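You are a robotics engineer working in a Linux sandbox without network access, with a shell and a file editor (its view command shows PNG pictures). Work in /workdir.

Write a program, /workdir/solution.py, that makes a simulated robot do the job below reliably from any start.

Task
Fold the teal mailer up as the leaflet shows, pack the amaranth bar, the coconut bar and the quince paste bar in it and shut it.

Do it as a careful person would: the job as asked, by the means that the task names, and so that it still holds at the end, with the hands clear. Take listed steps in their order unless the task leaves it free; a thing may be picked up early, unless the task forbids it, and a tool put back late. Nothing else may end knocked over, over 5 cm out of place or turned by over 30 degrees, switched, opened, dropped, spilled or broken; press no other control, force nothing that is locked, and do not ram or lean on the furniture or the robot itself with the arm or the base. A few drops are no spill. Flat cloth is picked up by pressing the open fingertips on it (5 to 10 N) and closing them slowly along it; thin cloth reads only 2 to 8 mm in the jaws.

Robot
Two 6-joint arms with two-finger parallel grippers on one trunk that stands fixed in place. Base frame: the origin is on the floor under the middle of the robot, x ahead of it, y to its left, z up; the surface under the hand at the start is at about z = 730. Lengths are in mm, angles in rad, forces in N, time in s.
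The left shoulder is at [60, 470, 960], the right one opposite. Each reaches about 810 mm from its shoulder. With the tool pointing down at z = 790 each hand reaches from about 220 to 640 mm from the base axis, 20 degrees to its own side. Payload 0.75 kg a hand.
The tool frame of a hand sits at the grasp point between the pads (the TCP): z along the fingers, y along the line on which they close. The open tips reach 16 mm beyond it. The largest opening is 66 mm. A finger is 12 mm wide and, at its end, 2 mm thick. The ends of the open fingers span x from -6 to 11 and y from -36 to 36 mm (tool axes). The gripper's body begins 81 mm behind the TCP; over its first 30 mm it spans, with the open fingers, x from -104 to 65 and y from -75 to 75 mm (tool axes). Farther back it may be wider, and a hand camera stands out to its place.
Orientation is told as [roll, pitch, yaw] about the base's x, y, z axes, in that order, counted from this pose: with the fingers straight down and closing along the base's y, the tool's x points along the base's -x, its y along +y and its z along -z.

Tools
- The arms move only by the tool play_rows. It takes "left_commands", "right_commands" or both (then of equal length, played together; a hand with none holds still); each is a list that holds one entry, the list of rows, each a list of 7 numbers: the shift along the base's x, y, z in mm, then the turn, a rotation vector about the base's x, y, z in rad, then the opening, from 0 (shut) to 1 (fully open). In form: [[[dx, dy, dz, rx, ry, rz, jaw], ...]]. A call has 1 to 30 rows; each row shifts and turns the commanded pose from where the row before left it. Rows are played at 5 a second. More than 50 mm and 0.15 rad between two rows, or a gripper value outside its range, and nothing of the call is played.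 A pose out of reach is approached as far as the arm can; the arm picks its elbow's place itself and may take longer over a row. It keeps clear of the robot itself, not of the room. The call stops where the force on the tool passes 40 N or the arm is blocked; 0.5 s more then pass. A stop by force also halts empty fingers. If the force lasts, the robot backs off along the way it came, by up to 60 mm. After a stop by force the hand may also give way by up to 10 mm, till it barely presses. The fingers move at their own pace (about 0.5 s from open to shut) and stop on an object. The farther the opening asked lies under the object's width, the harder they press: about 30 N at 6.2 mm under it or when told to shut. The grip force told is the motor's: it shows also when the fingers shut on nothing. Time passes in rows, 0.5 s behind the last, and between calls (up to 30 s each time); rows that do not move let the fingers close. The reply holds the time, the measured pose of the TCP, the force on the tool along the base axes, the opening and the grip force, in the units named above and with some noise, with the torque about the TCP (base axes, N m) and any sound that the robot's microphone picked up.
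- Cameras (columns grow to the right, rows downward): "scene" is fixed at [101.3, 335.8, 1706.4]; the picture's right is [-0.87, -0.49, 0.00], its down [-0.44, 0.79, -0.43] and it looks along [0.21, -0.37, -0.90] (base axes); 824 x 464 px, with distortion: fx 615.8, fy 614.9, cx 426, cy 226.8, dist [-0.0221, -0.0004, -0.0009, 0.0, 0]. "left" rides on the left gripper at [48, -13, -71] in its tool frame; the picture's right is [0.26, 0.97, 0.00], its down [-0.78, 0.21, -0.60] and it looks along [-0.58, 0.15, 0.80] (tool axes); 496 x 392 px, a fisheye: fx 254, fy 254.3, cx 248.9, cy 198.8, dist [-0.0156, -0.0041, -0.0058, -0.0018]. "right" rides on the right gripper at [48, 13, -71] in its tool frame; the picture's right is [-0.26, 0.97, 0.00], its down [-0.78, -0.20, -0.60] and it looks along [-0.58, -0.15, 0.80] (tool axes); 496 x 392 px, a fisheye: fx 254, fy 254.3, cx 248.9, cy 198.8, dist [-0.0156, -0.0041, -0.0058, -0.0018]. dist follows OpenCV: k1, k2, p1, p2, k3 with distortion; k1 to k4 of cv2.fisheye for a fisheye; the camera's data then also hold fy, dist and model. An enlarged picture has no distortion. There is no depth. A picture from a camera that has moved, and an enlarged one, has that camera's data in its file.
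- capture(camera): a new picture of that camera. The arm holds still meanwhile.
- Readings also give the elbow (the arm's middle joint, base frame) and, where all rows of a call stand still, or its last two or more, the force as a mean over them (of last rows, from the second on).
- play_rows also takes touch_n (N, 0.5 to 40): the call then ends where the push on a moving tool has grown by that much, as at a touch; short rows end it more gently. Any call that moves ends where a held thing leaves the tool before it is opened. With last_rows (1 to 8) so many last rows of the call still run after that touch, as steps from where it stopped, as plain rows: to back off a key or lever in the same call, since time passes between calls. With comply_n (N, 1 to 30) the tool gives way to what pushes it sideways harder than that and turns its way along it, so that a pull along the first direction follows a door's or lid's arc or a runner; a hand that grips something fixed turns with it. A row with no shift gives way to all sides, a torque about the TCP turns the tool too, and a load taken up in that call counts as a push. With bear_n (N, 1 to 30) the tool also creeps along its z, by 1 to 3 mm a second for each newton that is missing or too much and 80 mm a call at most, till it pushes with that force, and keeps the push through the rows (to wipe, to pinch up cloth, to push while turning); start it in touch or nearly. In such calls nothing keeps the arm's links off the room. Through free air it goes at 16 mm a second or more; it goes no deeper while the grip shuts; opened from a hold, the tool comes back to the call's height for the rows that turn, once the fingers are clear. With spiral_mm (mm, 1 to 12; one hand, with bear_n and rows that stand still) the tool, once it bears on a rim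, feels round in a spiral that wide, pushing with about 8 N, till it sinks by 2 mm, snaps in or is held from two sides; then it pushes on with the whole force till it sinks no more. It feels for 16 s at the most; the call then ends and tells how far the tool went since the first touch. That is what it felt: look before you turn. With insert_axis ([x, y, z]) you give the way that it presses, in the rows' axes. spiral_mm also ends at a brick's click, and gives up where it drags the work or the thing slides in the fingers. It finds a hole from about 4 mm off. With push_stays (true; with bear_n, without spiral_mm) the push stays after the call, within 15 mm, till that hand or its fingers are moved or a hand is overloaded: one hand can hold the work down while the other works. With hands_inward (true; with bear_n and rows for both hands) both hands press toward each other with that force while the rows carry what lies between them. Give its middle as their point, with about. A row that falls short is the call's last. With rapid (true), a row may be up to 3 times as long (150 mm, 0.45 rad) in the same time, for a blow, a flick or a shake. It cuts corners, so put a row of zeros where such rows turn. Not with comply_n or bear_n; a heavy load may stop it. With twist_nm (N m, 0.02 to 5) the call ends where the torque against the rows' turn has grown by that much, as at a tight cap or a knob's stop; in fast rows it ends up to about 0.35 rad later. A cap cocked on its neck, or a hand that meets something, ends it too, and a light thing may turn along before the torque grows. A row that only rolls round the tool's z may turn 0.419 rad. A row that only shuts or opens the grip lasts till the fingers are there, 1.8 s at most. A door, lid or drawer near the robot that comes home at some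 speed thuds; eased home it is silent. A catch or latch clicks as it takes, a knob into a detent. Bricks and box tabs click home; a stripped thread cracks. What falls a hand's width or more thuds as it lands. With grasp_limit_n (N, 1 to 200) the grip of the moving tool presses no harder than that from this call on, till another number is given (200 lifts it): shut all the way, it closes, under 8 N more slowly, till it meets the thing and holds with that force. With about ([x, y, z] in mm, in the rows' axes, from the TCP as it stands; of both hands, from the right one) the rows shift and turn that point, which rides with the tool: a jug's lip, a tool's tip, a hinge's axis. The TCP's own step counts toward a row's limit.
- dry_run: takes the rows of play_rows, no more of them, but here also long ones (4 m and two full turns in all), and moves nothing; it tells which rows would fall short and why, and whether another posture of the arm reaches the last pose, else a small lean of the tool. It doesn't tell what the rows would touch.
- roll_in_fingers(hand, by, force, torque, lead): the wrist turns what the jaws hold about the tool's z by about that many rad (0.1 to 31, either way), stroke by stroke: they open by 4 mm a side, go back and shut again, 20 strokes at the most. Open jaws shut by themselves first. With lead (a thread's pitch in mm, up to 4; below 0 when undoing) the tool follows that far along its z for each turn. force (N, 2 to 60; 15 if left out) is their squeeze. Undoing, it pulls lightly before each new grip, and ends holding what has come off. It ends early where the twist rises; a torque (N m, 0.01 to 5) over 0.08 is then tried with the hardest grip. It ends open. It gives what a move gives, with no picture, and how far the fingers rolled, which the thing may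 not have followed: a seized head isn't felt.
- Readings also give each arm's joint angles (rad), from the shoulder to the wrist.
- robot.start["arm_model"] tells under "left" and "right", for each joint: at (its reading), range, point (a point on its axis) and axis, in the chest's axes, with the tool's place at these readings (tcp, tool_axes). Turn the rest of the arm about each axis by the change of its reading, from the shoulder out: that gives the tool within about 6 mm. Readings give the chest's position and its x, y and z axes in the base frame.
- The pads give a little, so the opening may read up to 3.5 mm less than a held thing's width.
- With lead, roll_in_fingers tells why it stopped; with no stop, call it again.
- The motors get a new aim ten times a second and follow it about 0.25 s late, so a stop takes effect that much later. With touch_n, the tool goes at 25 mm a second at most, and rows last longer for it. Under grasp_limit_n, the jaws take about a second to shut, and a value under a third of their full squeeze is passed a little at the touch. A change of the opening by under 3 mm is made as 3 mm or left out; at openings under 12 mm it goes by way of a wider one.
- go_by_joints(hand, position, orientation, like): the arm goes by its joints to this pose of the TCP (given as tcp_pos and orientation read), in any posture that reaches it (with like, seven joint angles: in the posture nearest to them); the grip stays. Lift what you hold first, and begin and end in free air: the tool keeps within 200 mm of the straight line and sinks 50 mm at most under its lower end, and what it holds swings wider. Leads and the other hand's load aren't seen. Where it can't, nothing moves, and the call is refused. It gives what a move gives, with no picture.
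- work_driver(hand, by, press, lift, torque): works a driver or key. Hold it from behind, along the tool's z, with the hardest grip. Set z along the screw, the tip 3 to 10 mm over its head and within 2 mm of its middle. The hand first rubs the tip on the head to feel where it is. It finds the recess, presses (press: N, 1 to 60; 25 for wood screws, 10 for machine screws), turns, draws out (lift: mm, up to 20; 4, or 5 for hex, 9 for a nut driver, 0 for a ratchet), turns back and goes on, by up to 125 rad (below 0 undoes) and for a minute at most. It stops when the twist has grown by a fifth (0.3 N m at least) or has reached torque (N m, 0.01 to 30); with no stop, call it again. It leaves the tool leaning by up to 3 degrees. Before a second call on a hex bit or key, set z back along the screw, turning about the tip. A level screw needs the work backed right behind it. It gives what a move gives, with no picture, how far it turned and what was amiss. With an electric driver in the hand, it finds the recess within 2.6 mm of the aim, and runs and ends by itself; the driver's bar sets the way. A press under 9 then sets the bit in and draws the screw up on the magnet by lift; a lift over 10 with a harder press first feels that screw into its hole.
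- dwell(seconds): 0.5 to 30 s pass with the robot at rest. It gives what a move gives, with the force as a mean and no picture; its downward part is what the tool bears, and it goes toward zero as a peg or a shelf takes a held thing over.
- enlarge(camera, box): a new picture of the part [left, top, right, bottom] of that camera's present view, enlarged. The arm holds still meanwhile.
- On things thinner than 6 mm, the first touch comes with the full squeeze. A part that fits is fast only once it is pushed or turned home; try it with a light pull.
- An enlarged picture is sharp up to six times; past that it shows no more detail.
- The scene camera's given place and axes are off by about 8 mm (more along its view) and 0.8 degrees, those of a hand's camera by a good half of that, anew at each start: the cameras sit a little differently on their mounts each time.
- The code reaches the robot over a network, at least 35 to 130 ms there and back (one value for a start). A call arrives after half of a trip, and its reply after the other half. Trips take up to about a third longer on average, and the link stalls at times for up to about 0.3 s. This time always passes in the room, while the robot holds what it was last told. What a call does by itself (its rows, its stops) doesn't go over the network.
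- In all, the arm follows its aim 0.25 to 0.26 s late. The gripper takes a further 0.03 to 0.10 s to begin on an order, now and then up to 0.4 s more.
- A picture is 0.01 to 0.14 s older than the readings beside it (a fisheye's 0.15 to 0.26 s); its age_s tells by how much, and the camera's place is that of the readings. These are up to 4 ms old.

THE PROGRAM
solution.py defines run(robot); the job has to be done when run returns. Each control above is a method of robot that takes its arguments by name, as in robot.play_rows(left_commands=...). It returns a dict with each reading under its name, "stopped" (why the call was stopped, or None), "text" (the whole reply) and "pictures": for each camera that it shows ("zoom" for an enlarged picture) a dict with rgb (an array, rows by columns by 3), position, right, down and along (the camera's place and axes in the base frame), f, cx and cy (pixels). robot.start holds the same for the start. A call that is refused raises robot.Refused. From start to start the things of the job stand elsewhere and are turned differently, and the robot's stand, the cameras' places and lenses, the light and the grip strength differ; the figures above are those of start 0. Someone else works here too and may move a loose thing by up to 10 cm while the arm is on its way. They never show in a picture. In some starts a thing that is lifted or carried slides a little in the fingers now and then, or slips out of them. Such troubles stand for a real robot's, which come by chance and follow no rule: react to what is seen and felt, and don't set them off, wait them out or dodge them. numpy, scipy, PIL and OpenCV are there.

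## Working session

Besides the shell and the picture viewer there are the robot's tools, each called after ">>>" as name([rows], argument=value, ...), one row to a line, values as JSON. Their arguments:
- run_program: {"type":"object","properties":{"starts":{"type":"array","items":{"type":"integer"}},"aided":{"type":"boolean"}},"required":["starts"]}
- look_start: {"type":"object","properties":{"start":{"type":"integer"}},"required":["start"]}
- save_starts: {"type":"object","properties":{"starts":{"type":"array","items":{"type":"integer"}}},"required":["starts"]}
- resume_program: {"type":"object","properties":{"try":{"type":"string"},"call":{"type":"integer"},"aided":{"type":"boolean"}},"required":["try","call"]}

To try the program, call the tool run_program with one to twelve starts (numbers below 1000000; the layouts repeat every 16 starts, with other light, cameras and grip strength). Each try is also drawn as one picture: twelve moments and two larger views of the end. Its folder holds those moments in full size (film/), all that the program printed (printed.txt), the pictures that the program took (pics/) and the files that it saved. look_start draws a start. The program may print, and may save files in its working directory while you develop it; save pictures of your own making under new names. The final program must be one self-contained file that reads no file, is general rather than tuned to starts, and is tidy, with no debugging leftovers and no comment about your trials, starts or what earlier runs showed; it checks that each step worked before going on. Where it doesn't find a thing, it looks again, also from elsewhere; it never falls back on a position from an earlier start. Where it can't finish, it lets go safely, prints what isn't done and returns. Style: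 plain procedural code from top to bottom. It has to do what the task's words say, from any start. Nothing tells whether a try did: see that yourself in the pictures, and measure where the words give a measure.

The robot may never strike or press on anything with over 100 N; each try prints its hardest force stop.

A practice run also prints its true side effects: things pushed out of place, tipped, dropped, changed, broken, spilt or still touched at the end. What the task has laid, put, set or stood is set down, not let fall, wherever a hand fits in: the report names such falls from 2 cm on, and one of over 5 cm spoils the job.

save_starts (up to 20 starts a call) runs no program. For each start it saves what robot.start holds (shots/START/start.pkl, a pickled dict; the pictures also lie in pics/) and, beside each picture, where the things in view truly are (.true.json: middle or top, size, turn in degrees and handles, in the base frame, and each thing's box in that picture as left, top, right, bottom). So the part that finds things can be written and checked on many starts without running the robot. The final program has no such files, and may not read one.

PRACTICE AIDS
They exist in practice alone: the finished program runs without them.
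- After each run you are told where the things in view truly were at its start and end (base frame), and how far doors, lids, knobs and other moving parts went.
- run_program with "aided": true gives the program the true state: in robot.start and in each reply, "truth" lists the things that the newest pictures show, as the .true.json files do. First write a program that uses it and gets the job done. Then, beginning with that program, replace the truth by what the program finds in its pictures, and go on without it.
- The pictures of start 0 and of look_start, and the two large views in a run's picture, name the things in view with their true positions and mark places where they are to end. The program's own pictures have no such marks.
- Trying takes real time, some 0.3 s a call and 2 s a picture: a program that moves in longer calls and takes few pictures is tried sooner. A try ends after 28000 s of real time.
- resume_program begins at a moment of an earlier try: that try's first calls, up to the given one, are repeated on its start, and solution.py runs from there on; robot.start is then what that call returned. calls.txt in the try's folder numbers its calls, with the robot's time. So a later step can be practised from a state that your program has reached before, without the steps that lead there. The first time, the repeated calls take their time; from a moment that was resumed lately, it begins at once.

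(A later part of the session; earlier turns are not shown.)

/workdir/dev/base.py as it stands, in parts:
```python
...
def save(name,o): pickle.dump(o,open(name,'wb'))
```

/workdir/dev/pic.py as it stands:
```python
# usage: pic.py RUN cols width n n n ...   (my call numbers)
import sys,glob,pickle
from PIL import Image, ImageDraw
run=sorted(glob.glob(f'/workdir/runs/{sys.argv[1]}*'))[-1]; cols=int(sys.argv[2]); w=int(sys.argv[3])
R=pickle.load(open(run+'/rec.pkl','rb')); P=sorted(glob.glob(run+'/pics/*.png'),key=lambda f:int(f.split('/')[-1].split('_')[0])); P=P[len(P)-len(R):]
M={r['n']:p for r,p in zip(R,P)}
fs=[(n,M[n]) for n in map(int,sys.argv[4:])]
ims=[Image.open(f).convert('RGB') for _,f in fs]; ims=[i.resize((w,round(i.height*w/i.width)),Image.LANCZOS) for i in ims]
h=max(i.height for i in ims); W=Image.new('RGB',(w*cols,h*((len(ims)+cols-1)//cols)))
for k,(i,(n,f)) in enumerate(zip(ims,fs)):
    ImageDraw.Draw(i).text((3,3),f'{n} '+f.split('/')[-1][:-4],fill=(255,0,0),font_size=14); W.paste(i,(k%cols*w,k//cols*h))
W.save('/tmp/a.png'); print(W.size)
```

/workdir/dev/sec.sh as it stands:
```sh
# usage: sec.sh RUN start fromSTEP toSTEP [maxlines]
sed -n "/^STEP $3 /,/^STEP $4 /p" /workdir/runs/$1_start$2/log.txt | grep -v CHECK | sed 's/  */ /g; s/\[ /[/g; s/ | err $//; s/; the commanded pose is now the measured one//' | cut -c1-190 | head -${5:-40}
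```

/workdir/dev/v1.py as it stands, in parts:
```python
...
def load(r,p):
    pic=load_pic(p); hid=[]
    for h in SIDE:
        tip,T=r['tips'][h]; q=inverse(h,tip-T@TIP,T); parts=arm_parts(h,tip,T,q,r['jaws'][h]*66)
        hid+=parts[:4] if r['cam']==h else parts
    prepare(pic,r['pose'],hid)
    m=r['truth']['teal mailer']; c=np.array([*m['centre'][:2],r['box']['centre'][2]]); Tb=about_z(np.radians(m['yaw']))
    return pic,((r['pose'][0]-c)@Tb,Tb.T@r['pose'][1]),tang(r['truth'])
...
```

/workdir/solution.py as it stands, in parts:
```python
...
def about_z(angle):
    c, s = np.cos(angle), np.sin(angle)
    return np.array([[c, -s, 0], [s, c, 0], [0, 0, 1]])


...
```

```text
truly, at the start (base frame, mm): teal mailer middle [365.0, -45.0, 731.0], turned -114.0 degrees; amaranth bar middle [546.0, 122.0, 738.0], turned -85.0 degrees; teal mailer inside top [369.0, -47.0, 733.0], turned -114.0 degrees; coconut bar middle [341.0, 176.0, 738.0], turned -9.0 degrees; quince paste bar middle [637.0, 127.0, 738.0], turned 133.0 degrees; teal mailer left front ear middle [335.0, 81.0, 731.0], turned to -0.0 degrees (shut 90.0, open 0.0); teal mailer right front ear middle [250.0, -105.0, 731.0], turned to -0.0 degrees (shut 90.0, open 0.0); teal mailer right outer wall middle [319.0, -148.0, 731.0], turned to -0.0 degrees (shut 90.0, open 0.0); teal mailer front wall middle [292.0, -12.0, 731.0], turned to 0.0 degrees (shut 90.0, open 0.0); teal mailer left inner wall middle [439.0, 117.0, 731.0], turned to -0.0 degrees (shut 90.0, open 0.0); teal mailer left wall top middle [426.0, 88.0, 731.0], turned to -0.0 degrees (shut 90.0, open 0.0); teal mailer right wall top middle [305.0, -178.0, 731.0], turned to -0.0 degrees (shut 90.0, open 0.0); teal mailer left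 outer wall middle [412.0, 58.0, 731.0], turned to -0.0 degrees (shut 90.0, open 0.0); teal mailer right inner wall middle [292.0, -207.0, 731.0], turned to -0.0 degrees (shut 90.0, open 0.0); teal mailer right back ear middle [395.0, -171.0, 731.0], turned to 0.0 degrees (shut 90.0, open 0.0); teal mailer back wall middle [439.0, -78.0, 731.0], turned to -0.0 degrees (shut 90.0, open 0.0)
truly, at the end (base frame, mm): teal mailer middle [384.0, -30.0, 731.0], turned -89.0 degrees; amaranth bar middle [381.0, -38.0, 741.0], turned -89.0 degrees; teal mailer inside top [388.0, -30.0, 733.0], turned -89.0 degrees; coconut bar middle [383.0, -39.0, 757.0], turned -89.0 degrees; quince paste bar middle [385.0, -42.0, 773.0], turned 91.0 degrees; folded t-shirt middle [433.0, -435.0, 761.0], turned -89.0 degrees; folded t-shirt middle [425.0, -443.0, 740.0], turned -91.0 degrees; teal mailer right wall top middle [386.0, -111.0, 791.0], turned to 81.1 degrees (shut 90.0, open 0.0); teal mailer left wall top middle [383.0, 50.0, 791.0], turned to 82.1 degrees (shut 90.0, open 0.0); teal mailer right outer wall middle [386.0, -114.0, 761.0], turned to 89.6 degrees (shut 90.0, open 0.0); teal mailer right front ear middle [356.0, -111.0, 760.0], turned to 89.4 degrees (shut 90.0, open 0.0); teal mailer right inner wall middle [385.0, -107.0, 763.0], turned to 98.1 degrees (shut 90.0, open 0.0); teal mailer right lid wing middle [386.0, -100.0, 767.0], turned to 96.6 degrees (shut 90.0, open 0.0); teal mailer right back ear middle [414.0, -110.0, 759.0], turned to 89.5 degrees (shut 90.0, open 0.0); teal mailer left outer wall middle [383.0, 53.0, 761.0], turned to 89.6 degrees (shut 90.0, open 0.0); teal mailer left front ear middle [354.0, 49.0, 760.0], turned to 89.4 degrees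 (shut 90.0, open 0.0)
truly, parts that move: teal mailer left front ear turns from 90 (shut) to 0 (open) degrees: -0 at the start, -9.2 to 146.3 on the way, 89.4 at the end; teal mailer right front ear turns from 90 (shut) to 0 (open) degrees: -0 at the start, -9.2 to 147.6 on the way, 89.4 at the end; teal mailer right outer wall turns from 90 (shut) to 0 (open) degrees: -0 at the start, -0 to 90.5 on the way, 89.6 at the end; teal mailer front wall turns from 90 (shut) to 0 (open) degrees: 0 at the start, 0 to 139.3 on the way, 89.2 at the end; teal mailer left inner wall turns from 90 (shut) to 0 (open) degrees: -0 at the start, -0 to 109.9 on the way, 97.1 at the end; teal mailer left wall top turns from 90 (shut) to 0 (open) degrees: -0 at the start, -0.1 to 91.4 on the way, 82.1 at the end; teal mailer right wall top turns from 90 (shut) to 0 (open) degrees: -0 at the start, -0.6 to 98.6 on the way, 81.1 at the end; teal mailer left outer wall turns from 90 (shut) to 0 (open) degrees: -0 at the start, -0 to 90.6 on the way, 89.6 at the end

start 29: the program ran to its end; ended at 1419 s after 728 calls; force stops 0; side effects: none; picture: runs/073_start29/film.png
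truly, at the start (base frame, mm): teal mailer middle [391.0, -138.0, 731.0], turned -117.0 degrees; amaranth bar middle [449.0, 93.0, 738.0], turned 7.0 degrees; teal mailer inside top [394.0, -140.0, 733.0], turned -117.0 degrees; coconut bar middle [302.0, 123.0, 738.0], turned -92.0 degrees; quince paste bar middle [443.0, 161.0, 738.0], turned -13.0 degrees; teal mailer left inner wall middle [471.0, 20.0, 731.0], turned to -0.0 degrees (shut 90.0, open 0.0); teal mailer left front ear middle [366.0, -11.0, 731.0], turned to -0.0 degrees (shut 90.0, open 0.0); teal mailer front wall middle [319.0, -102.0, 731.0], turned to 0.0 degrees (shut 90.0, open 0.0); teal mailer right front ear middle [274.0, -194.0, 731.0], turned to -0.0 degrees (shut 90.0, open 0.0); teal mailer left wall top middle [457.0, -8.0, 731.0], turned to -0.0 degrees (shut 90.0, open 0.0); teal mailer right outer wall middle [340.0, -239.0, 731.0], turned to -0.0 degrees (shut 90.0, open 0.0); teal mailer right wall top middle [325.0, -269.0, 731.0], turned to -0.0 degrees (shut 90.0, open 0.0); teal mailer left outer wall middle [442.0, -38.0, 731.0], turned to -0.0 degrees (shut 90.0, open 0.0); teal mailer back wall middle [463.0, -175.0, 731.0], turned to -0.0 degrees (shut 90.0, open 0.0); teal mailer right back ear middle [415.0, -266.0, 731.0], turned to 0.0 degrees (shut 90.0, open 0.0); teal mailer right inner wall middle [310.0, -297.0, 731.0], turned to -0.0 degrees (shut 90.0, open 0.0)
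truly, at the end (base frame, mm): teal mailer middle [374.0, -29.0, 731.0], turned -88.0 degrees; amaranth bar middle [369.0, -37.0, 741.0], turned -88.0 degrees; teal mailer inside top [378.0, -29.0, 733.0], turned -88.0 degrees; coconut bar middle [372.0, -36.0, 773.0], turned -88.0 degrees; quince paste bar middle [370.0, -34.0, 757.0], turned -88.0 degrees; folded t-shirt middle [383.0, -435.0, 761.0], turned -89.0 degrees; folded t-shirt middle [375.0, -443.0, 740.0], turned -91.0 degrees; teal mailer right wall top middle [377.0, -109.0, 791.0], turned to 83.5 degrees (shut 90.0, open 0.0); teal mailer left wall top middle [370.0, 51.0, 791.0], turned to 86.2 degrees (shut 90.0, open 0.0); teal mailer right outer wall middle [377.0, -112.0, 761.0], turned to 89.6 degrees (shut 90.0, open 0.0); teal mailer right front ear middle [347.0, -110.0, 760.0], turned to 89.4 degrees (shut 90.0, open 0.0); teal mailer right inner wall middle [376.0, -105.0, 763.0], turned to 95.8 degrees (shut 90.0, open 0.0); teal mailer right lid wing middle [377.0, -97.0, 767.0], turned to 99.4 degrees (shut 90.0, open 0.0); teal mailer left outer wall middle [370.0, 55.0, 761.0], turned to 89.5 degrees (shut 90.0, open 0.0); teal mailer right back ear middle [405.0, -108.0, 759.0], turned to 89.5 degrees (shut 90.0, open 0.0); teal mailer left front ear middle [341.0, 50.0, 760.0], turned to 89.4 degrees (shut 90.0, open 0.0)
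truly, parts that move: teal mailer left inner wall turns from 90 (shut) to 0 (open) degrees: -0 at the start, -0 to 109.3 on the way, 93.1 at the end; teal mailer left front ear turns from 90 (shut) to 0 (open) degrees: -0 at the start, -11.8 to 147.6 on the way, 89.4 at the end; teal mailer front wall turns from 90 (shut) to 0 (open) degrees: 0 at the start, 0 to 140.5 on the way, 89.2 at the end; teal mailer right front ear turns from 90 (shut) to 0 (open) degrees: -0 at the start, -11.8 to 143.6 on the way, 89.4 at the end; teal mailer left wall top turns from 90 (shut) to 0 (open) degrees: -0 at the start, -0.1 to 89 on the way, 86.2 at the end; teal mailer right outer wall turns from 90 (shut) to 0 (open) degrees: -0 at the start, -0.1 to 90.5 on the way, 89.6 at the end; teal mailer right wall top turns from 90 (shut) to 0 (open) degrees: -0 at the start, -1.1 to 98.5 on the way, 83.5 at the end; teal mailer left outer wall turns from 90 (shut) to 0 (open) degrees: -0 at the start, -0 to 91.2 on the way, 89.5 at the end

start 32: the program ran to its end; ended at 1186 s after 614 calls; force stops 0; side effects: gift box left roll is still touched; picture: runs/073_start32/film.png
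truly, at the start (base frame, mm): teal mailer middle [243.0, -29.0, 731.0], turned -93.0 degrees; amaranth bar middle [468.0, 235.0, 738.0], turned 36.0 degrees; teal mailer inside top [247.0, -29.0, 733.0], turned -93.0 degrees; coconut bar middle [345.0, 233.0, 738.0], turned -76.0 degrees; quince paste bar middle [437.0, 145.0, 738.0], turned -8.0 degrees; teal mailer back wall middle [324.0, -34.0, 731.0], turned to -0.0 degrees (shut 90.0, open 0.0); teal mailer left back ear middle [328.0, 69.0, 731.0], turned to 0.0 degrees (shut 90.0, open 0.0); teal mailer lid middle [404.0, -38.0, 731.0], turned to -0.0 degrees (shut 90.0, open 0.0); teal mailer right back ear middle [317.0, -136.0, 731.0], turned to 0.0 degrees (shut 90.0, open 0.0); teal mailer left outer wall middle [249.0, 84.0, 731.0], turned to -0.0 degrees (shut 90.0, open 0.0); teal mailer right outer wall middle [237.0, -142.0, 731.0], turned to -0.0 degrees (shut 90.0, open 0.0); teal mailer front wall middle [163.0, -25.0, 731.0], turned to -0.0 degrees (shut 90.0, open 0.0); teal mailer left lid wing middle [409.0, 55.0, 731.0], turned to 0.0 degrees (shut 90.0, open 0.0); teal mailer right lid wing middle [399.0, -131.0, 731.0], turned to 0.0 degrees (shut 90.0, open 0.0); teal mailer left wall top middle [251.0, 116.0, 731.0], turned to -0.0 degrees (shut 90.0, open 0.0); teal mailer right wall top middle [235.0, -175.0, 731.0], turned to -0.0 degrees (shut 90.0, open 0.0)
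truly, at the end (base frame, mm): teal mailer middle [340.0, 306.0, 869.0], turned -93.0 degrees; amaranth bar middle [340.0, 274.0, 850.0], turned -93.0 degrees; coconut bar middle [340.0, 290.0, 845.0], turned -93.0 degrees; quince paste bar middle [342.0, 258.0, 849.0], turned -93.0 degrees; teal mailer left wall top middle [341.0, 268.0, 961.0], turned to 79.5 degrees (shut 90.0, open 0.0); teal mailer left outer wall middle [341.0, 297.0, 957.0], turned to 89.6 degrees (shut 90.0, open 0.0); teal mailer left lid wing middle [342.0, 288.0, 945.0], turned to 95.5 degrees (shut 90.0, open 0.0); teal mailer left inner wall middle [341.0, 294.0, 950.0], turned to 99.7 degrees (shut 90.0, open 0.0); teal mailer left back ear middle [369.0, 299.0, 953.0], turned to 89.5 degrees (shut 90.0, open 0.0); teal mailer left front ear middle [312.0, 298.0, 954.0], turned to 89.4 degrees (shut 90.0, open 0.0); teal mailer lid middle [341.0, 250.0, 883.0], turned to 91.0 degrees (shut 90.0, open 0.0); teal mailer back wall middle [391.0, 277.0, 875.0], turned to 91.2 degrees (shut 90.0, open 0.0); teal mailer tuck flap middle [291.0, 277.0, 877.0], turned to 88.6 degrees (shut 90.0, open 0.0); teal mailer front wall middle [288.0, 277.0, 877.0], turned to 89.2 degrees (shut 90.0, open 0.0); teal mailer right lid wing middle [340.0, 253.0, 807.0], turned to 88.8 degrees (shut 90.0, open 0.0); teal mailer right inner wall middle [339.0, 256.0, 802.0], turned to 97.3 degrees (shut 90.0, open 0.0)
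truly, parts that move: teal mailer back wall turns from 90 (shut) to 0 (open) degrees: -0 at the start, -0 to 94.5 on the way, 91.2 at the end; teal mailer left back ear turns from 90 (shut) to 0 (open) degrees: 0 at the start, -7.7 to 153.5 on the way, 89.5 at the end; teal mailer lid turns from 90 (shut) to 0 (open) degrees: -0 at the start, -82.5 to 91.4 on the way, 91 at the end; teal mailer right back ear turns from 90 (shut) to 0 (open) degrees: 0 at the start, -1.1 to 144.8 on the way, 89.4 at the end; teal mailer left outer wall turns from 90 (shut) to 0 (open) degrees: -0 at the start, -0 to 90.6 on the way, 89.6 at the end; teal mailer right outer wall turns from 90 (shut) to 0 (open) degrees: -0 at the start, -0 to 90.5 on the way, 89.6 at the end; teal mailer front wall turns from 90 (shut) to 0 (open) degrees: -0 at the start, -0 to 139.7 on the way, 89.2 at the end; teal mailer left lid wing turns from 90 (shut) to 0 (open) degrees: 0 at the start, 0 to 159.6 on the way, 95.5 at the end
make room on the table: the quince paste bar has been moved

start 34: the program ran to its end; ended at 1213 s after 637 calls; force stops 0; side effects: none; picture: runs/073_start34/film.png
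truly, at the start (base frame, mm): teal mailer middle [337.0, -115.0, 731.0], turned -56.0 degrees; amaranth bar middle [429.0, 137.0, 738.0], turned 8.0 degrees; teal mailer inside top [340.0, -113.0, 733.0], turned -56.0 degrees; coconut bar middle [301.0, 150.0, 738.0], turned 9.0 degrees; quince paste bar middle [605.0, 141.0, 738.0], turned -95.0 degrees; teal mailer back wall middle [404.0, -70.0, 731.0], turned to -0.0 degrees (shut 90.0, open 0.0); teal mailer front wall middle [270.0, -160.0, 731.0], turned to 0.0 degrees (shut 90.0, open 0.0); teal mailer left outer wall middle [274.0, -21.0, 731.0], turned to -0.0 degrees (shut 90.0, open 0.0); teal mailer right outer wall middle [400.0, -209.0, 731.0], turned to -0.0 degrees (shut 90.0, open 0.0); teal mailer left back ear middle [345.0, 14.0, 731.0], turned to 0.0 degrees (shut 90.0, open 0.0); teal mailer left front ear middle [213.0, -74.0, 731.0], turned to -0.0 degrees (shut 90.0, open 0.0); teal mailer left lid wing middle [418.0, 52.0, 731.0], turned to 0.0 degrees (shut 90.0, open 0.0); teal mailer right back ear middle [460.0, -156.0, 731.0], turned to 0.0 degrees (shut 90.0, open 0.0); teal mailer left inner wall middle [237.0, 33.0, 731.0], turned to -0.0 degrees (shut 90.0, open 0.0); teal mailer right front ear middle [328.0, -244.0, 731.0], turned to -0.0 degrees (shut 90.0, open 0.0); teal mailer left wall top middle [255.0, 6.0, 731.0], turned to -0.0 degrees (shut 90.0, open 0.0)
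truly, at the end (base frame, mm): teal mailer middle [374.0, -32.0, 732.0], turned -89.0 degrees; amaranth bar middle [363.0, -39.0, 757.0], turned -91.0 degrees; teal mailer inside top [378.0, -32.0, 733.0], turned -89.0 degrees; coconut bar middle [368.0, -39.0, 741.0], turned -90.0 degrees; quince paste bar middle [367.0, -38.0, 773.0], turned -90.0 degrees; folded t-shirt middle [383.0, -435.0, 761.0], turned -89.0 degrees; folded t-shirt middle [375.0, -443.0, 740.0], turned -91.0 degrees; teal mailer right wall top middle [376.0, -112.0, 791.0], turned to 82.6 degrees (shut 90.0, open 0.0); teal mailer left wall top middle [373.0, 48.0, 790.0], turned to 94.9 degrees (shut 90.0, open 0.0); teal mailer right outer wall middle [376.0, -116.0, 761.0], turned to 89.6 degrees (shut 90.0, open 0.0); teal mailer right front ear middle [346.0, -113.0, 760.0], turned to 89.4 degrees (shut 90.0, open 0.0); teal mailer left outer wall middle [373.0, 51.0, 761.0], turned to 89.6 degrees (shut 90.0, open 0.0); teal mailer right inner wall middle [376.0, -108.0, 763.0], turned to 96.7 degrees (shut 90.0, open 0.0); teal mailer right lid wing middle [377.0, -102.0, 767.0], turned to 95.8 degrees (shut 90.0, open 0.0); teal mailer left front ear middle [343.0, 47.0, 760.0], turned to 89.4 degrees (shut 90.0, open 0.0); teal mailer left lid wing middle [374.0, 39.0, 767.0], turned to 91.6 degrees (shut 90.0, open 0.0)
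truly, parts that move: teal mailer back wall turns from 90 (shut) to 0 (open) degrees: -0 at the start, -0 to 95.1 on the way, 91.2 at the end; teal mailer front wall turns from 90 (shut) to 0 (open) degrees: 0 at the start, 0 to 139.9 on the way, 89.2 at the end; teal mailer left outer wall turns from 90 (shut) to 0 (open) degrees: -0 at the start, -0 to 90.7 on the way, 89.6 at the end; teal mailer right outer wall turns from 90 (shut) to 0 (open) degrees: -0 at the start, -0 to 90.5 on the way, 89.6 at the end; teal mailer left back ear turns from 90 (shut) to 0 (open) degrees: 0 at the start, -7.6 to 154.7 on the way, 89.5 at the end; teal mailer left front ear turns from 90 (shut) to 0 (open) degrees: -0 at the start, -10.5 to 151 on the way, 89.4 at the end; teal mailer left lid wing turns from 90 (shut) to 0 (open) degrees: 0 at the start, 0 to 153.2 on the way, 91.6 at the end; teal mailer right back ear turns from 90 (shut) to 0 (open) degrees: 0 at the start, -1.1 to 147.7 on the way, 89.4 at the end
```

```bash
cd /workdir; sh dev/sec.sh 073 23 22 23 | cut -c1-200; for s in 100 64 32 16 27 34; do echo == $s; sh dev/sec.sh 073 $s 22 23 | cut -c1-150 | head -3; done; tail -32 runs/073_start23/calls.txt | cut -c1-200
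```

```text
STEP 22 shut the lid
[568 t=1096] look l 164 0.97 [2 2 1] (378,-41,-91,t0)
[573 t=1103] look r 109 0.96 [1 1 -1] (378,-41,-91,t1) Ltop=95 Linner=84 | err Ltop=-14 Linner=14
[576 t=1112] tipped lid=71 (377,-40,-91,t0) tip [39 -15 85] miss [-1 2 0] F [0 2 4] w 0.0
[579 t=1116] look r 188 0.94 [1 1 0] (377,-40,-91,t0) back=91 lid=31 | err Ltop=-14 Linner=14
[582 t=1121] look r 117 0.89 [-1 0 0] (377,-40,-91,t1) | err Ltop=-14 Linner=14
[585 t=1126] lid, lag [1. 1. -0.] lid=39 tuck=85 (377,-39,-91,t0) tip [9 -9 119] miss [-1 -1 0] F [-4 5 0] w 45.1
[587 t=1128] lid, lag [1. 0. -2.] lid=42 tuck=100 (377,-39,-91,t0) tip [9 -11 114] miss [-2 -1 2] F [-4 4 1] w 39.7
[589 t=1130] lid, lag [1. 1. -1.] lid=48 tuck=116 (377,-39,-91,t0) tip [9 -13 106] miss [-2 -2 3] F [-3 2 1] w 32.3
[591 t=1132] lid, lag [1. 0. -0.] lid=57 tuck=118 (377,-39,-91,t0) tip [9 -18 95] miss [-3 -2 3] F [-6 2 1] w 32.0
[593 t=1134] lid, lag [2. -0. 1.] lid=66 tuck=117 (377,-39,-91,t0) tip [8 -22 84] miss [-4 -2 2] F [0 -2 5] w 32.6
[595 t=1136] lid, lag [1. -1. 0.] lid=72 tuck=115 (377,-39,-91,t0) tip [9 -25 75] miss [-5 -1 2] F [-3 1 3] w 33.0
[597 t=1138] lid, lag [-5. -4. 1.] lid=75 tuck=101 (377,-39,-91,t0) tip [15 -36 72] miss [1 3 1] F [4 -2 2] w 58.2
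[599 t=1139] lid, lag [-2. -3. 1.] lid=83 tuck=96 (377,-39,-91,t0) tip [12 -39 63] miss [1 4 1] F [-1 1 4] w 57.9
[601 t=1141] lid, lag [-1. -2. -1.] lid=89 tuck=91 (377,-39,-91,t0) tip [11 -41 57] miss [2 5 2] F [1 2 6] w 58.2
[603 t=1142] down lid=91 tuck=88 (377,-39,-91,t0) tip [12 -43 54] miss [2 3 -1] F [-2 5 12] w 58.9
[608 t=1177] look r 283 0.98 [-1 -2 0] (376,-39,-91,t0) | err Ltop=-14 Linner=14
END [611 t=1186] (346,294,-93,t76) Lwing=95 back=91 front=89 Louter=90 LBear=90 Router=90 LFear=89 RBear=89 Ltop=78 RFear=89 Linner=101 Rtop=85 Rinner=94 lid=91 tuck=89 Rwing=88
== 100
STEP 22 shut the lid
[577 t=1135] look l 162 0.98 [1 1 0] (377,-37,-91,t0)
[581 t=1141] look r 105 0.98 [1 2 -1] (377,-36,-91,t0) Linner=87 Ltop=92 | err Linner=11 Ltop=-11
== 64
STEP 22 shut the lid
[587 t=1141] look l 126 0.94 [0 1 0] (384,-31,-90,t0) | err Linner=5 Ltop=-6
[592 t=1148] look r 109 0.98 [1 3 1] (384,-31,-90,t0) Linner=85 Ltop=94 | err Linner=13 Ltop=-13
== 32
STEP 22 shut the lid
[571 t=1096] look l 185 0.97 [0 1 1] (387,-29,-89,t0)
[576 t=1103] look r 104 0.95 [2 4 0] (387,-29,-89,t0) Ltop=94 Linner=85 | err Ltop=-13 Linner=13
== 16
STEP 22 shut the lid
[566 t=1090] look l 144 0.94 [1 3 1] (386,-30,-89,t0) | err Linner=5 Ltop=-6
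[571 t=1097] look r 108 0.99 [1 4 0] (386,-29,-89,t0) | err Linner=5 Ltop=-6
== 27
STEP 22 shut the lid
[595 t=1128] look l 160 0.95 [2 0 0] (385,-30,-89,t0)
[600 t=1135] look r 108 0.96 [2 2 0] (385,-30,-89,t0)
== 34
STEP 22 shut the lid
[595 t=1123] look l 148 0.94 [0 4 0] (376,-35,-89,t0)
[599 t=1130] look r 89 0.8 [9 -2 -3] (376,-34,-89,t2) Linner=84 Ltop=95 | err Linner=14 Ltop=-14
580 1119.9 s play_rows
581 1121.1 s play_rows
582 1121.4 s capture
583 1124.3 s play_rows
584 1126.1 s play_rows
585 1126.3 s capture
586 1127.9 s play_rows
587 1128.2 s capture
588 1130.0 s play_rows
589 1130.2 s capture
590 1131.8 s play_rows
591 1132.1 s capture
592 1133.7 s play_rows
593 1134.0 s capture
594 1135.5 s play_rows
595 1135.7 s capture
596 1137.9 s play_rows
597 1138.2 s capture
598 1139.4 s play_rows
599 1139.7 s capture
600 1140.6 s play_rows
601 1140.9 s capture
602 1141.9 s play_rows
603 1142.1 s capture
604 1172.7 s dwell
605 1173.7 s play_rows
606 1175.3 s play_rows
607 1176.7 s play_rows
608 1177.0 s capture
609 1180.1 s play_rows
610 1181.7 s play_rows
611 1185.5 s play_rows
```

View /workdir/runs/073_start23/film.png

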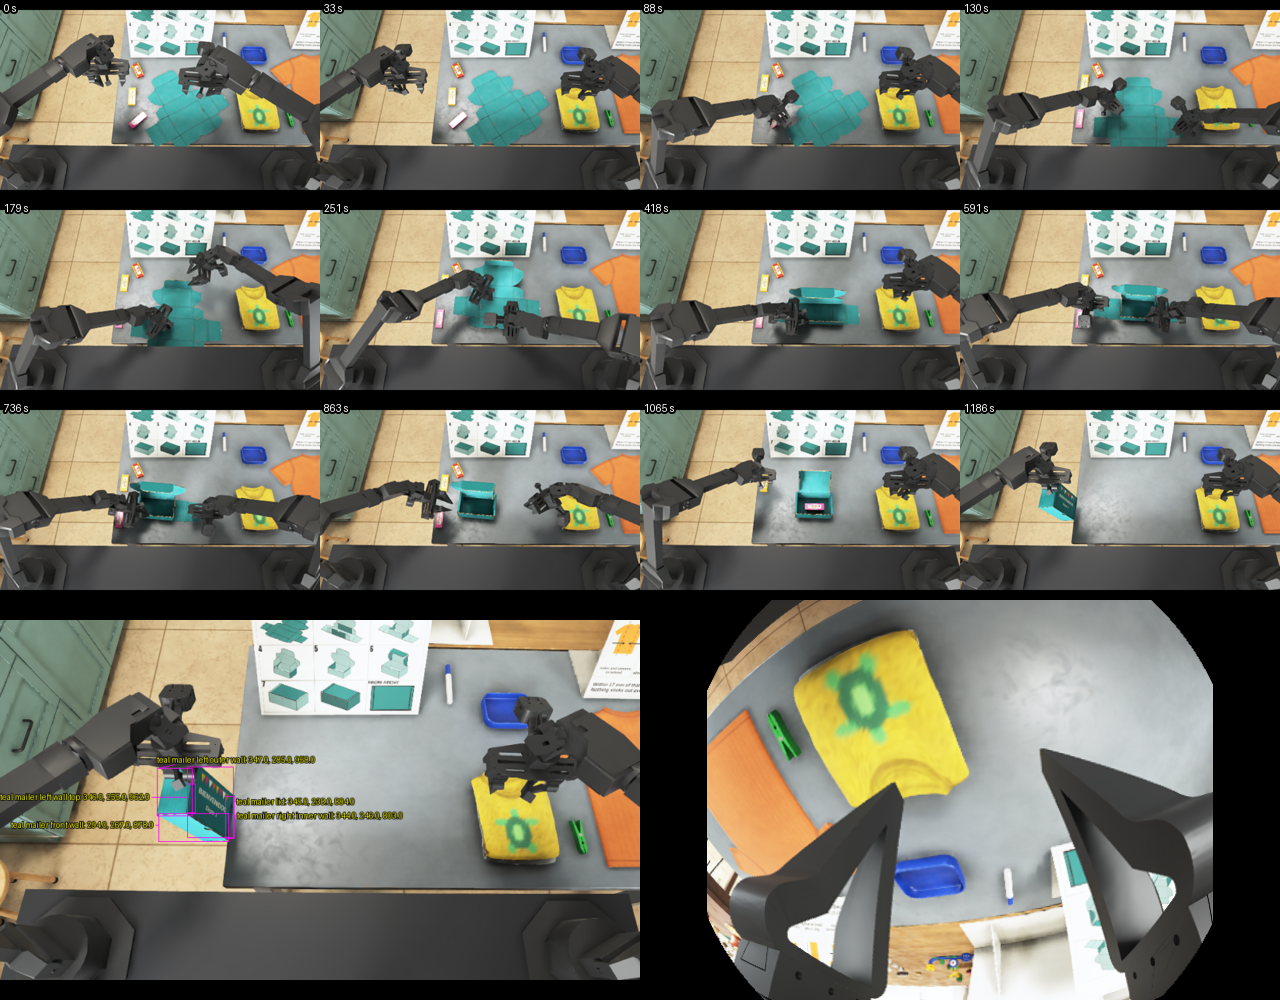

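```bash
cd /workdir; python3 - <<'EOF'
from PIL import Image
import glob
ims=[]
for s in (23,100,64,32):
    f=sorted(glob.glob(f'runs/073_start{s}/film/11_*'))[0]; im=Image.open(f); print(f,im.size); ims.append(im)
W=Image.new('RGB',(1280,800))
for i,im in enumerate(ims): W.paste(im.resize((640,400)),(640*(i%2),400*(i//2)))
W.save('/tmp/b.png')
EOF
python3 dev/pic.py 073_start23 3 500 568 573 579 597 603 608; python3 - <<'EOF'
import pickle,numpy as np,os
os.makedirs('/tmp/dry_start15',exist_ok=True); os.chdir('/tmp/dry_start15')
exec(open('/workdir/solution.py').read())
import glob
for d in sorted(glob.glob('/workdir/runs/07[123]_start*')):
    try: R=pickle.load(open(d+'/rec.pkl','rb')); n0=pickle.load(open(d+'/s22.pkl','rb'))['n']
    except Exception as e: continue
    R=[r for r in R if r['n']>n0 and r['cam']=='right']
    if not R: continue
    o=[]
    for r in (R[0],R[-1]):
        m=r['truth']['teal mailer']; T=about_z(np.radians(m['yaw'])); c=np.array([*m['centre'][:2],731.5]); b=r['box']
        o.append(np.round((r['tips']['left'][0]-b['centre'])@b['turn'],1)); o.append(round(r['truth']['teal mailer left wall top']['now']))
    end=[l for l in open(d+'/log.txt') if l.startswith('END')]
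    print(d[-12:],*o,end[0].split()[3] if end else '')
EOF
```

```text
runs/073_start23/film/11_1186s.png (640, 400)
runs/073_start100/film/11_1225s.png (640, 400)
runs/073_start64/film/11_1232s.png (640, 400)
runs/073_start32/film/11_1186s.png (640, 400)
(1500, 790)
071_start156 [-81.1   9.   61.3] 82 [-73.7   8.7  60.8] 84 (378,-28,-89,t0)
/071_start82 [-81.3  10.   60.7] 86 [-77.    8.   60.1] 92 (376,-35,-89,t0)
/071_start83 [-80.2  10.9  60.6] 86 [-77.3   6.9  60.5] 90 (379,-33,-89,t0)
/071_start84 [-81.6  10.   61.5] 81 [-79.4  10.3  61.5] 81 (376,-38,-90,t0)
/071_start86 [-81.    7.3  60.4] 84 [-75.3   4.7  60.4] 84 (382,-34,-90,t0)
/071_start91 [-80.8   8.2  60.4] 85 [-79.6   9.2  61. ] 95 (376,-39,-90,t0)
/071_start93 [-81.4   8.9  61.4] 82 [-78.5   8.6  61.3] 82 (371,-28,-89,t0)
/071_start94 [-80.2  10.4  61. ] 88 [-77.1   9.9  60.7] 94 (371,-32,-88,t0)
/071_start95 [-80.    8.3  59.8] 85 [-75.7   7.2  59.8] 85 (375,-34,-88,t0)
072_start103 [-79.9  10.3  60.2] 95 [-77.4   7.9  59.9] 95 (375,-39,-90,t0)
072_start105 [-81.8  10.   60.8] 82 [-81.3   8.3  61.1] 82 (376,-34,-90,t0)
072_start106 [-80.7  10.3  59.5] 95 [-78.7   9.6  59.5] 95 (372,-34,-89,t0)
072_start110 [-80.5  10.3  60.1] 94 [-76.5   7.2  60.3] 95 (370,-26,-89,t0)
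/072_start86 [-81.6   8.4  60.3] 85 [-76.2   4.9  60.3] 85 (377,-36,-89,t0)
/072_start90 [-82.1   8.8  60.1] 95 [-74.2   9.3  60.1] 95 (367,-29,-88,t0)
/072_start91 [-81.9   9.5  60.3] 83 [-78.9   8.2  60.1] 83 (382,-32,-90,t0)
/072_start96 [-80.8   9.7  60.7] 93 [-79.1   7.9  60.7] 95 (381,-24,-89,t0)
/072_start97 [-81.5  10.2  59.3] 95 [-82.    9.   59.6] 95 (374,-42,-90,t0)
/072_start99 [-81.   10.9  61. ] 84 [-78.2   7.   60.4] 93 (375,-33,-88,t0)
073_start100 [-80.4   9.6  59.9] 92 [-78.9   9.3  59.3] 95 (342,301,-90,t77)
/073_start16 [-81.6  11.4  61.4] 87 [-81.   10.7  61.4] 87 (385,-29,-89,t0)
/073_start23 [-80.8  10.   59.8] 95 [-78.6   8.5  59.5] 95 (346,294,-93,t76)
/073_start24 [-81.    8.7  60.2] 93 [-75.9   7.2  60.2] 93 (377,-33,-90,t0)
/073_start27 [-81.7  10.4  60.5] 82 [-79.4   9.7  60.5] 82 (384,-30,-89,t0)
/073_start29 [-81.3   9.9  61.3] 86 [-79.3   9.7  61.1] 86 (374,-29,-88,t0)
/073_start32 [-80.6  10.4  60.2] 94 [-73.6   9.   60. ] 95 (340,306,-93,t76)
/073_start34 [-82.1  10.6  60.7] 95 [-72.3   6.6  60.6] 95 (374,-32,-89,t0)
/073_start64 [-80.4  10.1  60.3] 94 [-78.4   8.1  60.2] 95 (344,307,-91,t75)
s/073_start8 [-81.   10.6  60.4] 88 [-80.1   8.7  60.2] 91 (375,-33,-89,t0)
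/073_start97 [-82.5   8.7  60.3] 86 [-76.6   6.7  59.9] 92 (383,-37,-88,t0)
```

View /tmp/a.png

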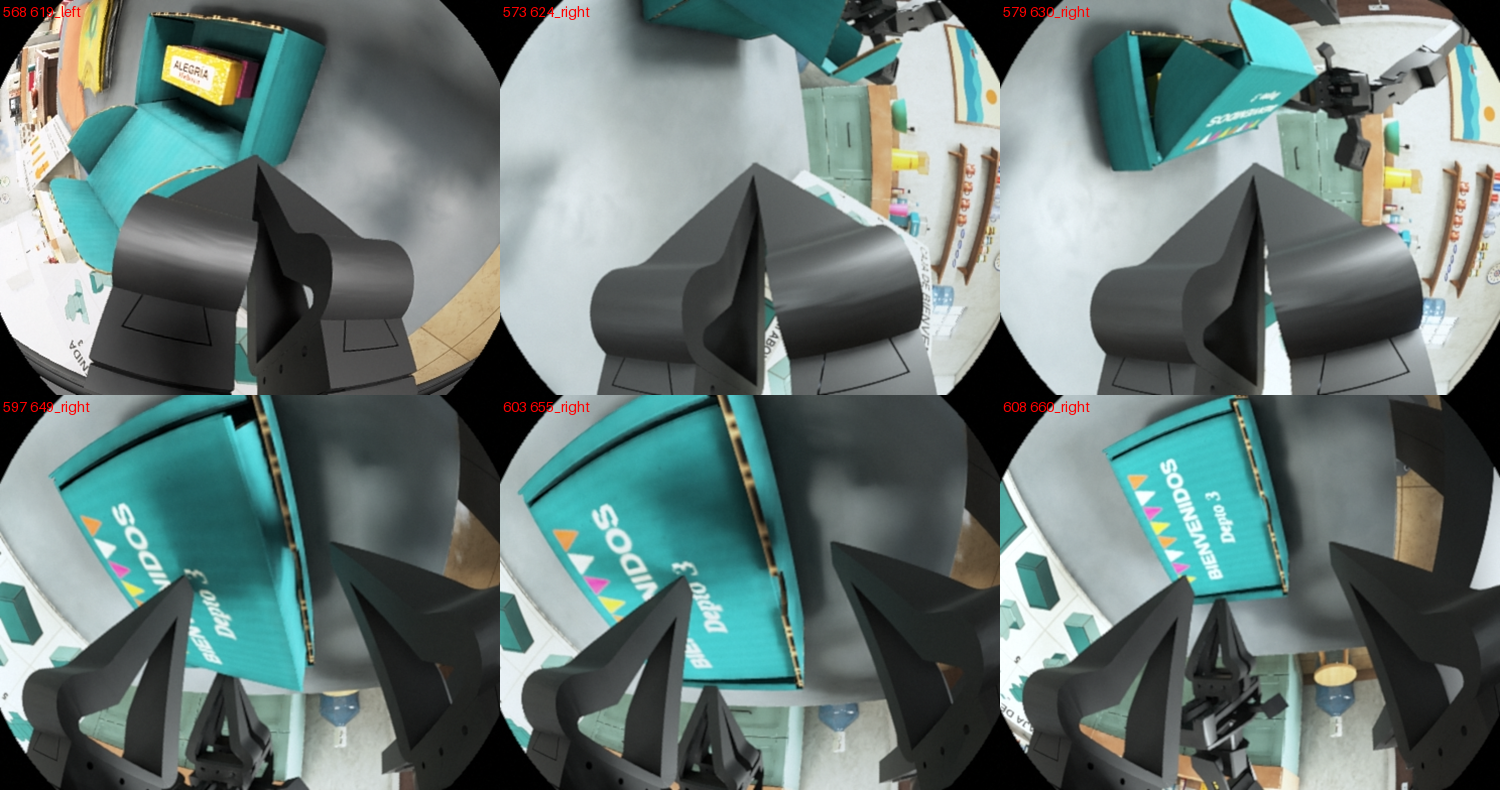

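```bash
cd /workdir; sh dev/sec.sh 073 8 14 16 90 | cut -c1-210
```

```text
STEP 14 raise the right side
[388 t=760] look l 69 0.93 [3 -3 0] (370,-57,-87,t0) tuck=73 | err RFear=6
[397 t=786] look r 117 0.92 [1 -2 -1] (373,45,-92,t1) | err RFear=6
[403 t=796] prising Rtop=12 Rinner=42 (374,47,-92,t0) tip [161 -24 50] miss [0 3 -3] F [10 0 5] w 40.1
[405 t=798] prised Rtop=-1 Rinner=16 (374,47,-92,t0) tip [179 -27 55] miss [1 0 0] F [-3 3 -2] w 39.4
[407 t=799] look r 118 0.92 [2 -3 0] (374,47,-92,t0) | err RFear=6
[410 t=807] up Rtop=10 Rinner=34 (374,47,-92,t0) tip [34 -24 103] miss [-1 0 0] F [6 -4 1] w 39.4
[414 t=814] look r 203 0.76 [0 0 0] (374,47,-92,t0) Router=50 Rtop=1 Rinner=18 | err Router=-8 Rtop=20 Rinner=15
STEP 15 roll the right side over
[416 t=818] look r 182 0.77 [1 1 0] (374,47,-92,t0) | err Router=-18 Rtop=32 Rinner=31
[420 t=825] propped Router=90 (374,47,-92,t0) tip [58 -19 59] miss [1 1 0] F [6 -3 2] w 60.5
[422 t=828] plunge Router=82 (374,47,-92,t0) tip [78 -18 46] miss [4 0 -7] F [2 0 2] w 27.4
[424 t=830] plunge Rtop=-1 Rinner=13 (374,47,-92,t0) tip [79 -20 35] miss [3 -3 -7] F [7 -4 3] w 21.8
[426 t=832] plunge Router=75 Rtop=5 Rinner=26 (374,47,-92,t0) tip [84 -21 30] miss [5 -3 -7] F [6 -1 3] w 21.6
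[428 t=833] plunge Router=81 Rtop=3 (374,47,-92,t0) tip [78 -20 29] miss [2 -2 0] F [9 -6 10] w 25.7
[430 t=836] plunge RBear=90 Router=90 Rtop=-6 Rinner=29 (374,47,-92,t0) tip [68 -19 29] miss [-3 -1 16] F [12 -8 25] w 32.6
[430 t=836] AMISS roll the right side over | the right inner wall does not give | at ['roll_side', 'roll_in', 'bear_down']
[448 t=886] look l 37 1.0 [3 2 0] (376,46,-92,t0) RBear=88 Router=50 Rtop=1 Rinner=18 | err Router=-16 Rtop=31 Rinner=30
[453 t=896] look r 161 0.74 [-2 2 -2] (377,45,-92,t2) | err Router=-16 Rtop=24 Rinner=26
[453 t=896] look r 160 0.73 [-2 4 -3] (377,45,-92,t2) | err Router=-15 Rtop=27 Rinner=30
[453 t=896] look r 164 0.74 [-2 2 -3] (377,45,-92,t2) | err Router=-16 Rtop=27 Rinner=30
[457 t=906] propped Router=89 (376,46,-92,t2) tip [57 -19 59] miss [1 1 -1] F [5 -2 2] w 60.2
[459 t=908] plunge Router=78 (376,46,-92,t2) tip [79 -18 45] miss [5 0 -7] F [1 1 1] w 30.4
[461 t=910] plunge Rtop=-1 Rinner=14 (376,46,-92,t2) tip [80 -20 35] miss [4 -2 -7] F [5 -3 1] w 21.9
[463 t=912] plunge Router=75 Rtop=4 Rinner=23 (376,46,-92,t2) tip [84 -19 31] miss [4 -1 -6] F [6 -2 6] w 21.9
[465 t=914] plunge Router=80 Rtop=2 (376,47,-92,t2) tip [78 -18 31] miss [2 0 2] F [8 -5 10] w 26.0
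[467 t=916] plunge Router=89 Rtop=-8 Rinner=28 (376,47,-91,t2) tip [67 -17 31] miss [-4 1 18] F [14 -9 24] w 32.3
[467 t=916] AMISS roll the right side over | the right inner wall does not give | at ['roll_side', 'roll_in', 'bear_down']
[485 t=966] look l 34 0.94 [3 2 0] (375,46,-91,t0) Router=50 Rtop=1 Rinner=18 | err Router=-18 Rtop=24 Rinner=27
[490 t=977] look r 166 0.72 [-1 3 -2] (376,46,-91,t3) | err Router=-16 Rtop=27 Rinner=31
[490 t=977] look r 176 0.77 [-1 6 -1] (376,46,-91,t3) | err Router=-16 Rtop=28 Rinner=31
[494 t=986] propped RBear=90 Router=90 (375,47,-91,t3) tip [56 -21 59] miss [0 -1 -1] F [6 -4 2] w 60.2
[496 t=988] plunge Router=81 (376,47,-91,t2) tip [75 -19 47] miss [2 -2 -6] F [-1 1 1] w 29.2
[498 t=990] plunge RBear=88 Router=78 Rtop=-1 Rinner=14 (376,47,-91,t2) tip [79 -22 35] miss [3 -4 -7] F [6 -3 2] w 23.6
[500 t=992] plunge Router=76 Rtop=2 Rinner=20 (376,48,-91,t2) tip [83 -20 31] miss [4 -2 -6] F [5 -3 6] w 20.9
[502 t=993] plunge Router=80 front=88 Rtop=1 (376,48,-90,t1) tip [77 -18 31] miss [1 0 2] F [9 -6 11] w 24.8
[504 t=995] plunge RBear=90 Router=90 Rtop=-8 Rinner=22 (376,48,-90,t0) tip [67 -14 31] miss [-4 4 18] F [14 -7 23] w 29.9
[504 t=995] AMISS roll the right side over | the right inner wall does not give | at ['roll_side', 'roll_in', 'bear_down']
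[522 t=1047] look l 34 0.94 [3 2 0] (376,47,-90,t0) RBear=88 Router=50 Rtop=1 Rinner=18 | err Router=-14 Rtop=27 Rinner=30
[527 t=1058] look r 172 0.75 [0 3 -2] (375,48,-90,t2) | err Router=-14 Rtop=25 Rinner=27
[531 t=1066] landed RBear=90 Router=90 (374,49,-90,t2) tip [95 -17 71] miss [1 1 -1] F [4 -1 2] w 27.9
[533 t=1068] plunge Rtop=30 Rinner=35 (374,49,-90,t2) tip [87 -16 65] miss [-2 1 0] F [8 -2 6] w 33.2
[535 t=1069] plunge Rtop=58 (374,49,-90,t2) tip [83 -16 58] miss [0 1 -2] F [5 0 6] w 33.7
[537 t=1071] plunge Router=88 Rtop=98 Rinner=32 (374,49,-90,t2) tip [81 -18 44] miss [4 -1 -7] F [4 -1 5] w 33.8
[539 t=1072] plunge Rinner=54 (374,49,-90,t2) tip [79 -20 37] miss [0 -2 -5] F [2 -1 5] w 28.6
[541 t=1074] plunge Rtop=96 Rinner=65 (374,49,-90,t1) tip [78 -21 33] miss [-1 -3 -4] F [2 -2 4] w 22.4
[543 t=1076] plunge Rtop=98 Rinner=62 (373,50,-90,t1) tip [76 -21 26] miss [0 -3 -4] F [5 -3 3] w 25.7
[545 t=1078] plunge Rinner=60 (373,50,-90,t1) tip [70 -20 11] miss [-1 -2 -2] F [5 -3 2] w 28.7
 TEXT 546 stopped in row 6 (right hand): the held thing left the tool
[550 t=1083] snapped Rtop=71 Rinner=105 (372,50,-91,t2) tip [77 -22 12] miss [0 0 -4] F [-7 5 -5] w 12.6
[555 t=1089] pinch Rtop=75 (372,49,-91,t0) tip [79 -21 14] miss [-1 -1 -4] F [-16 8 18] w 8.5
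 TEXT 557 heard: click
[559 t=1094] pinch Rtop=85 Rinner=96 (371,48,-91,t0) tip [81 -22 13] miss [1 -2 -5] F [-23 8 24] w 8.7
[564 t=1102] look r 114 0.93 [1 4 -1] (371,48,-90,t1)
STEP 16 fold the right wing
```

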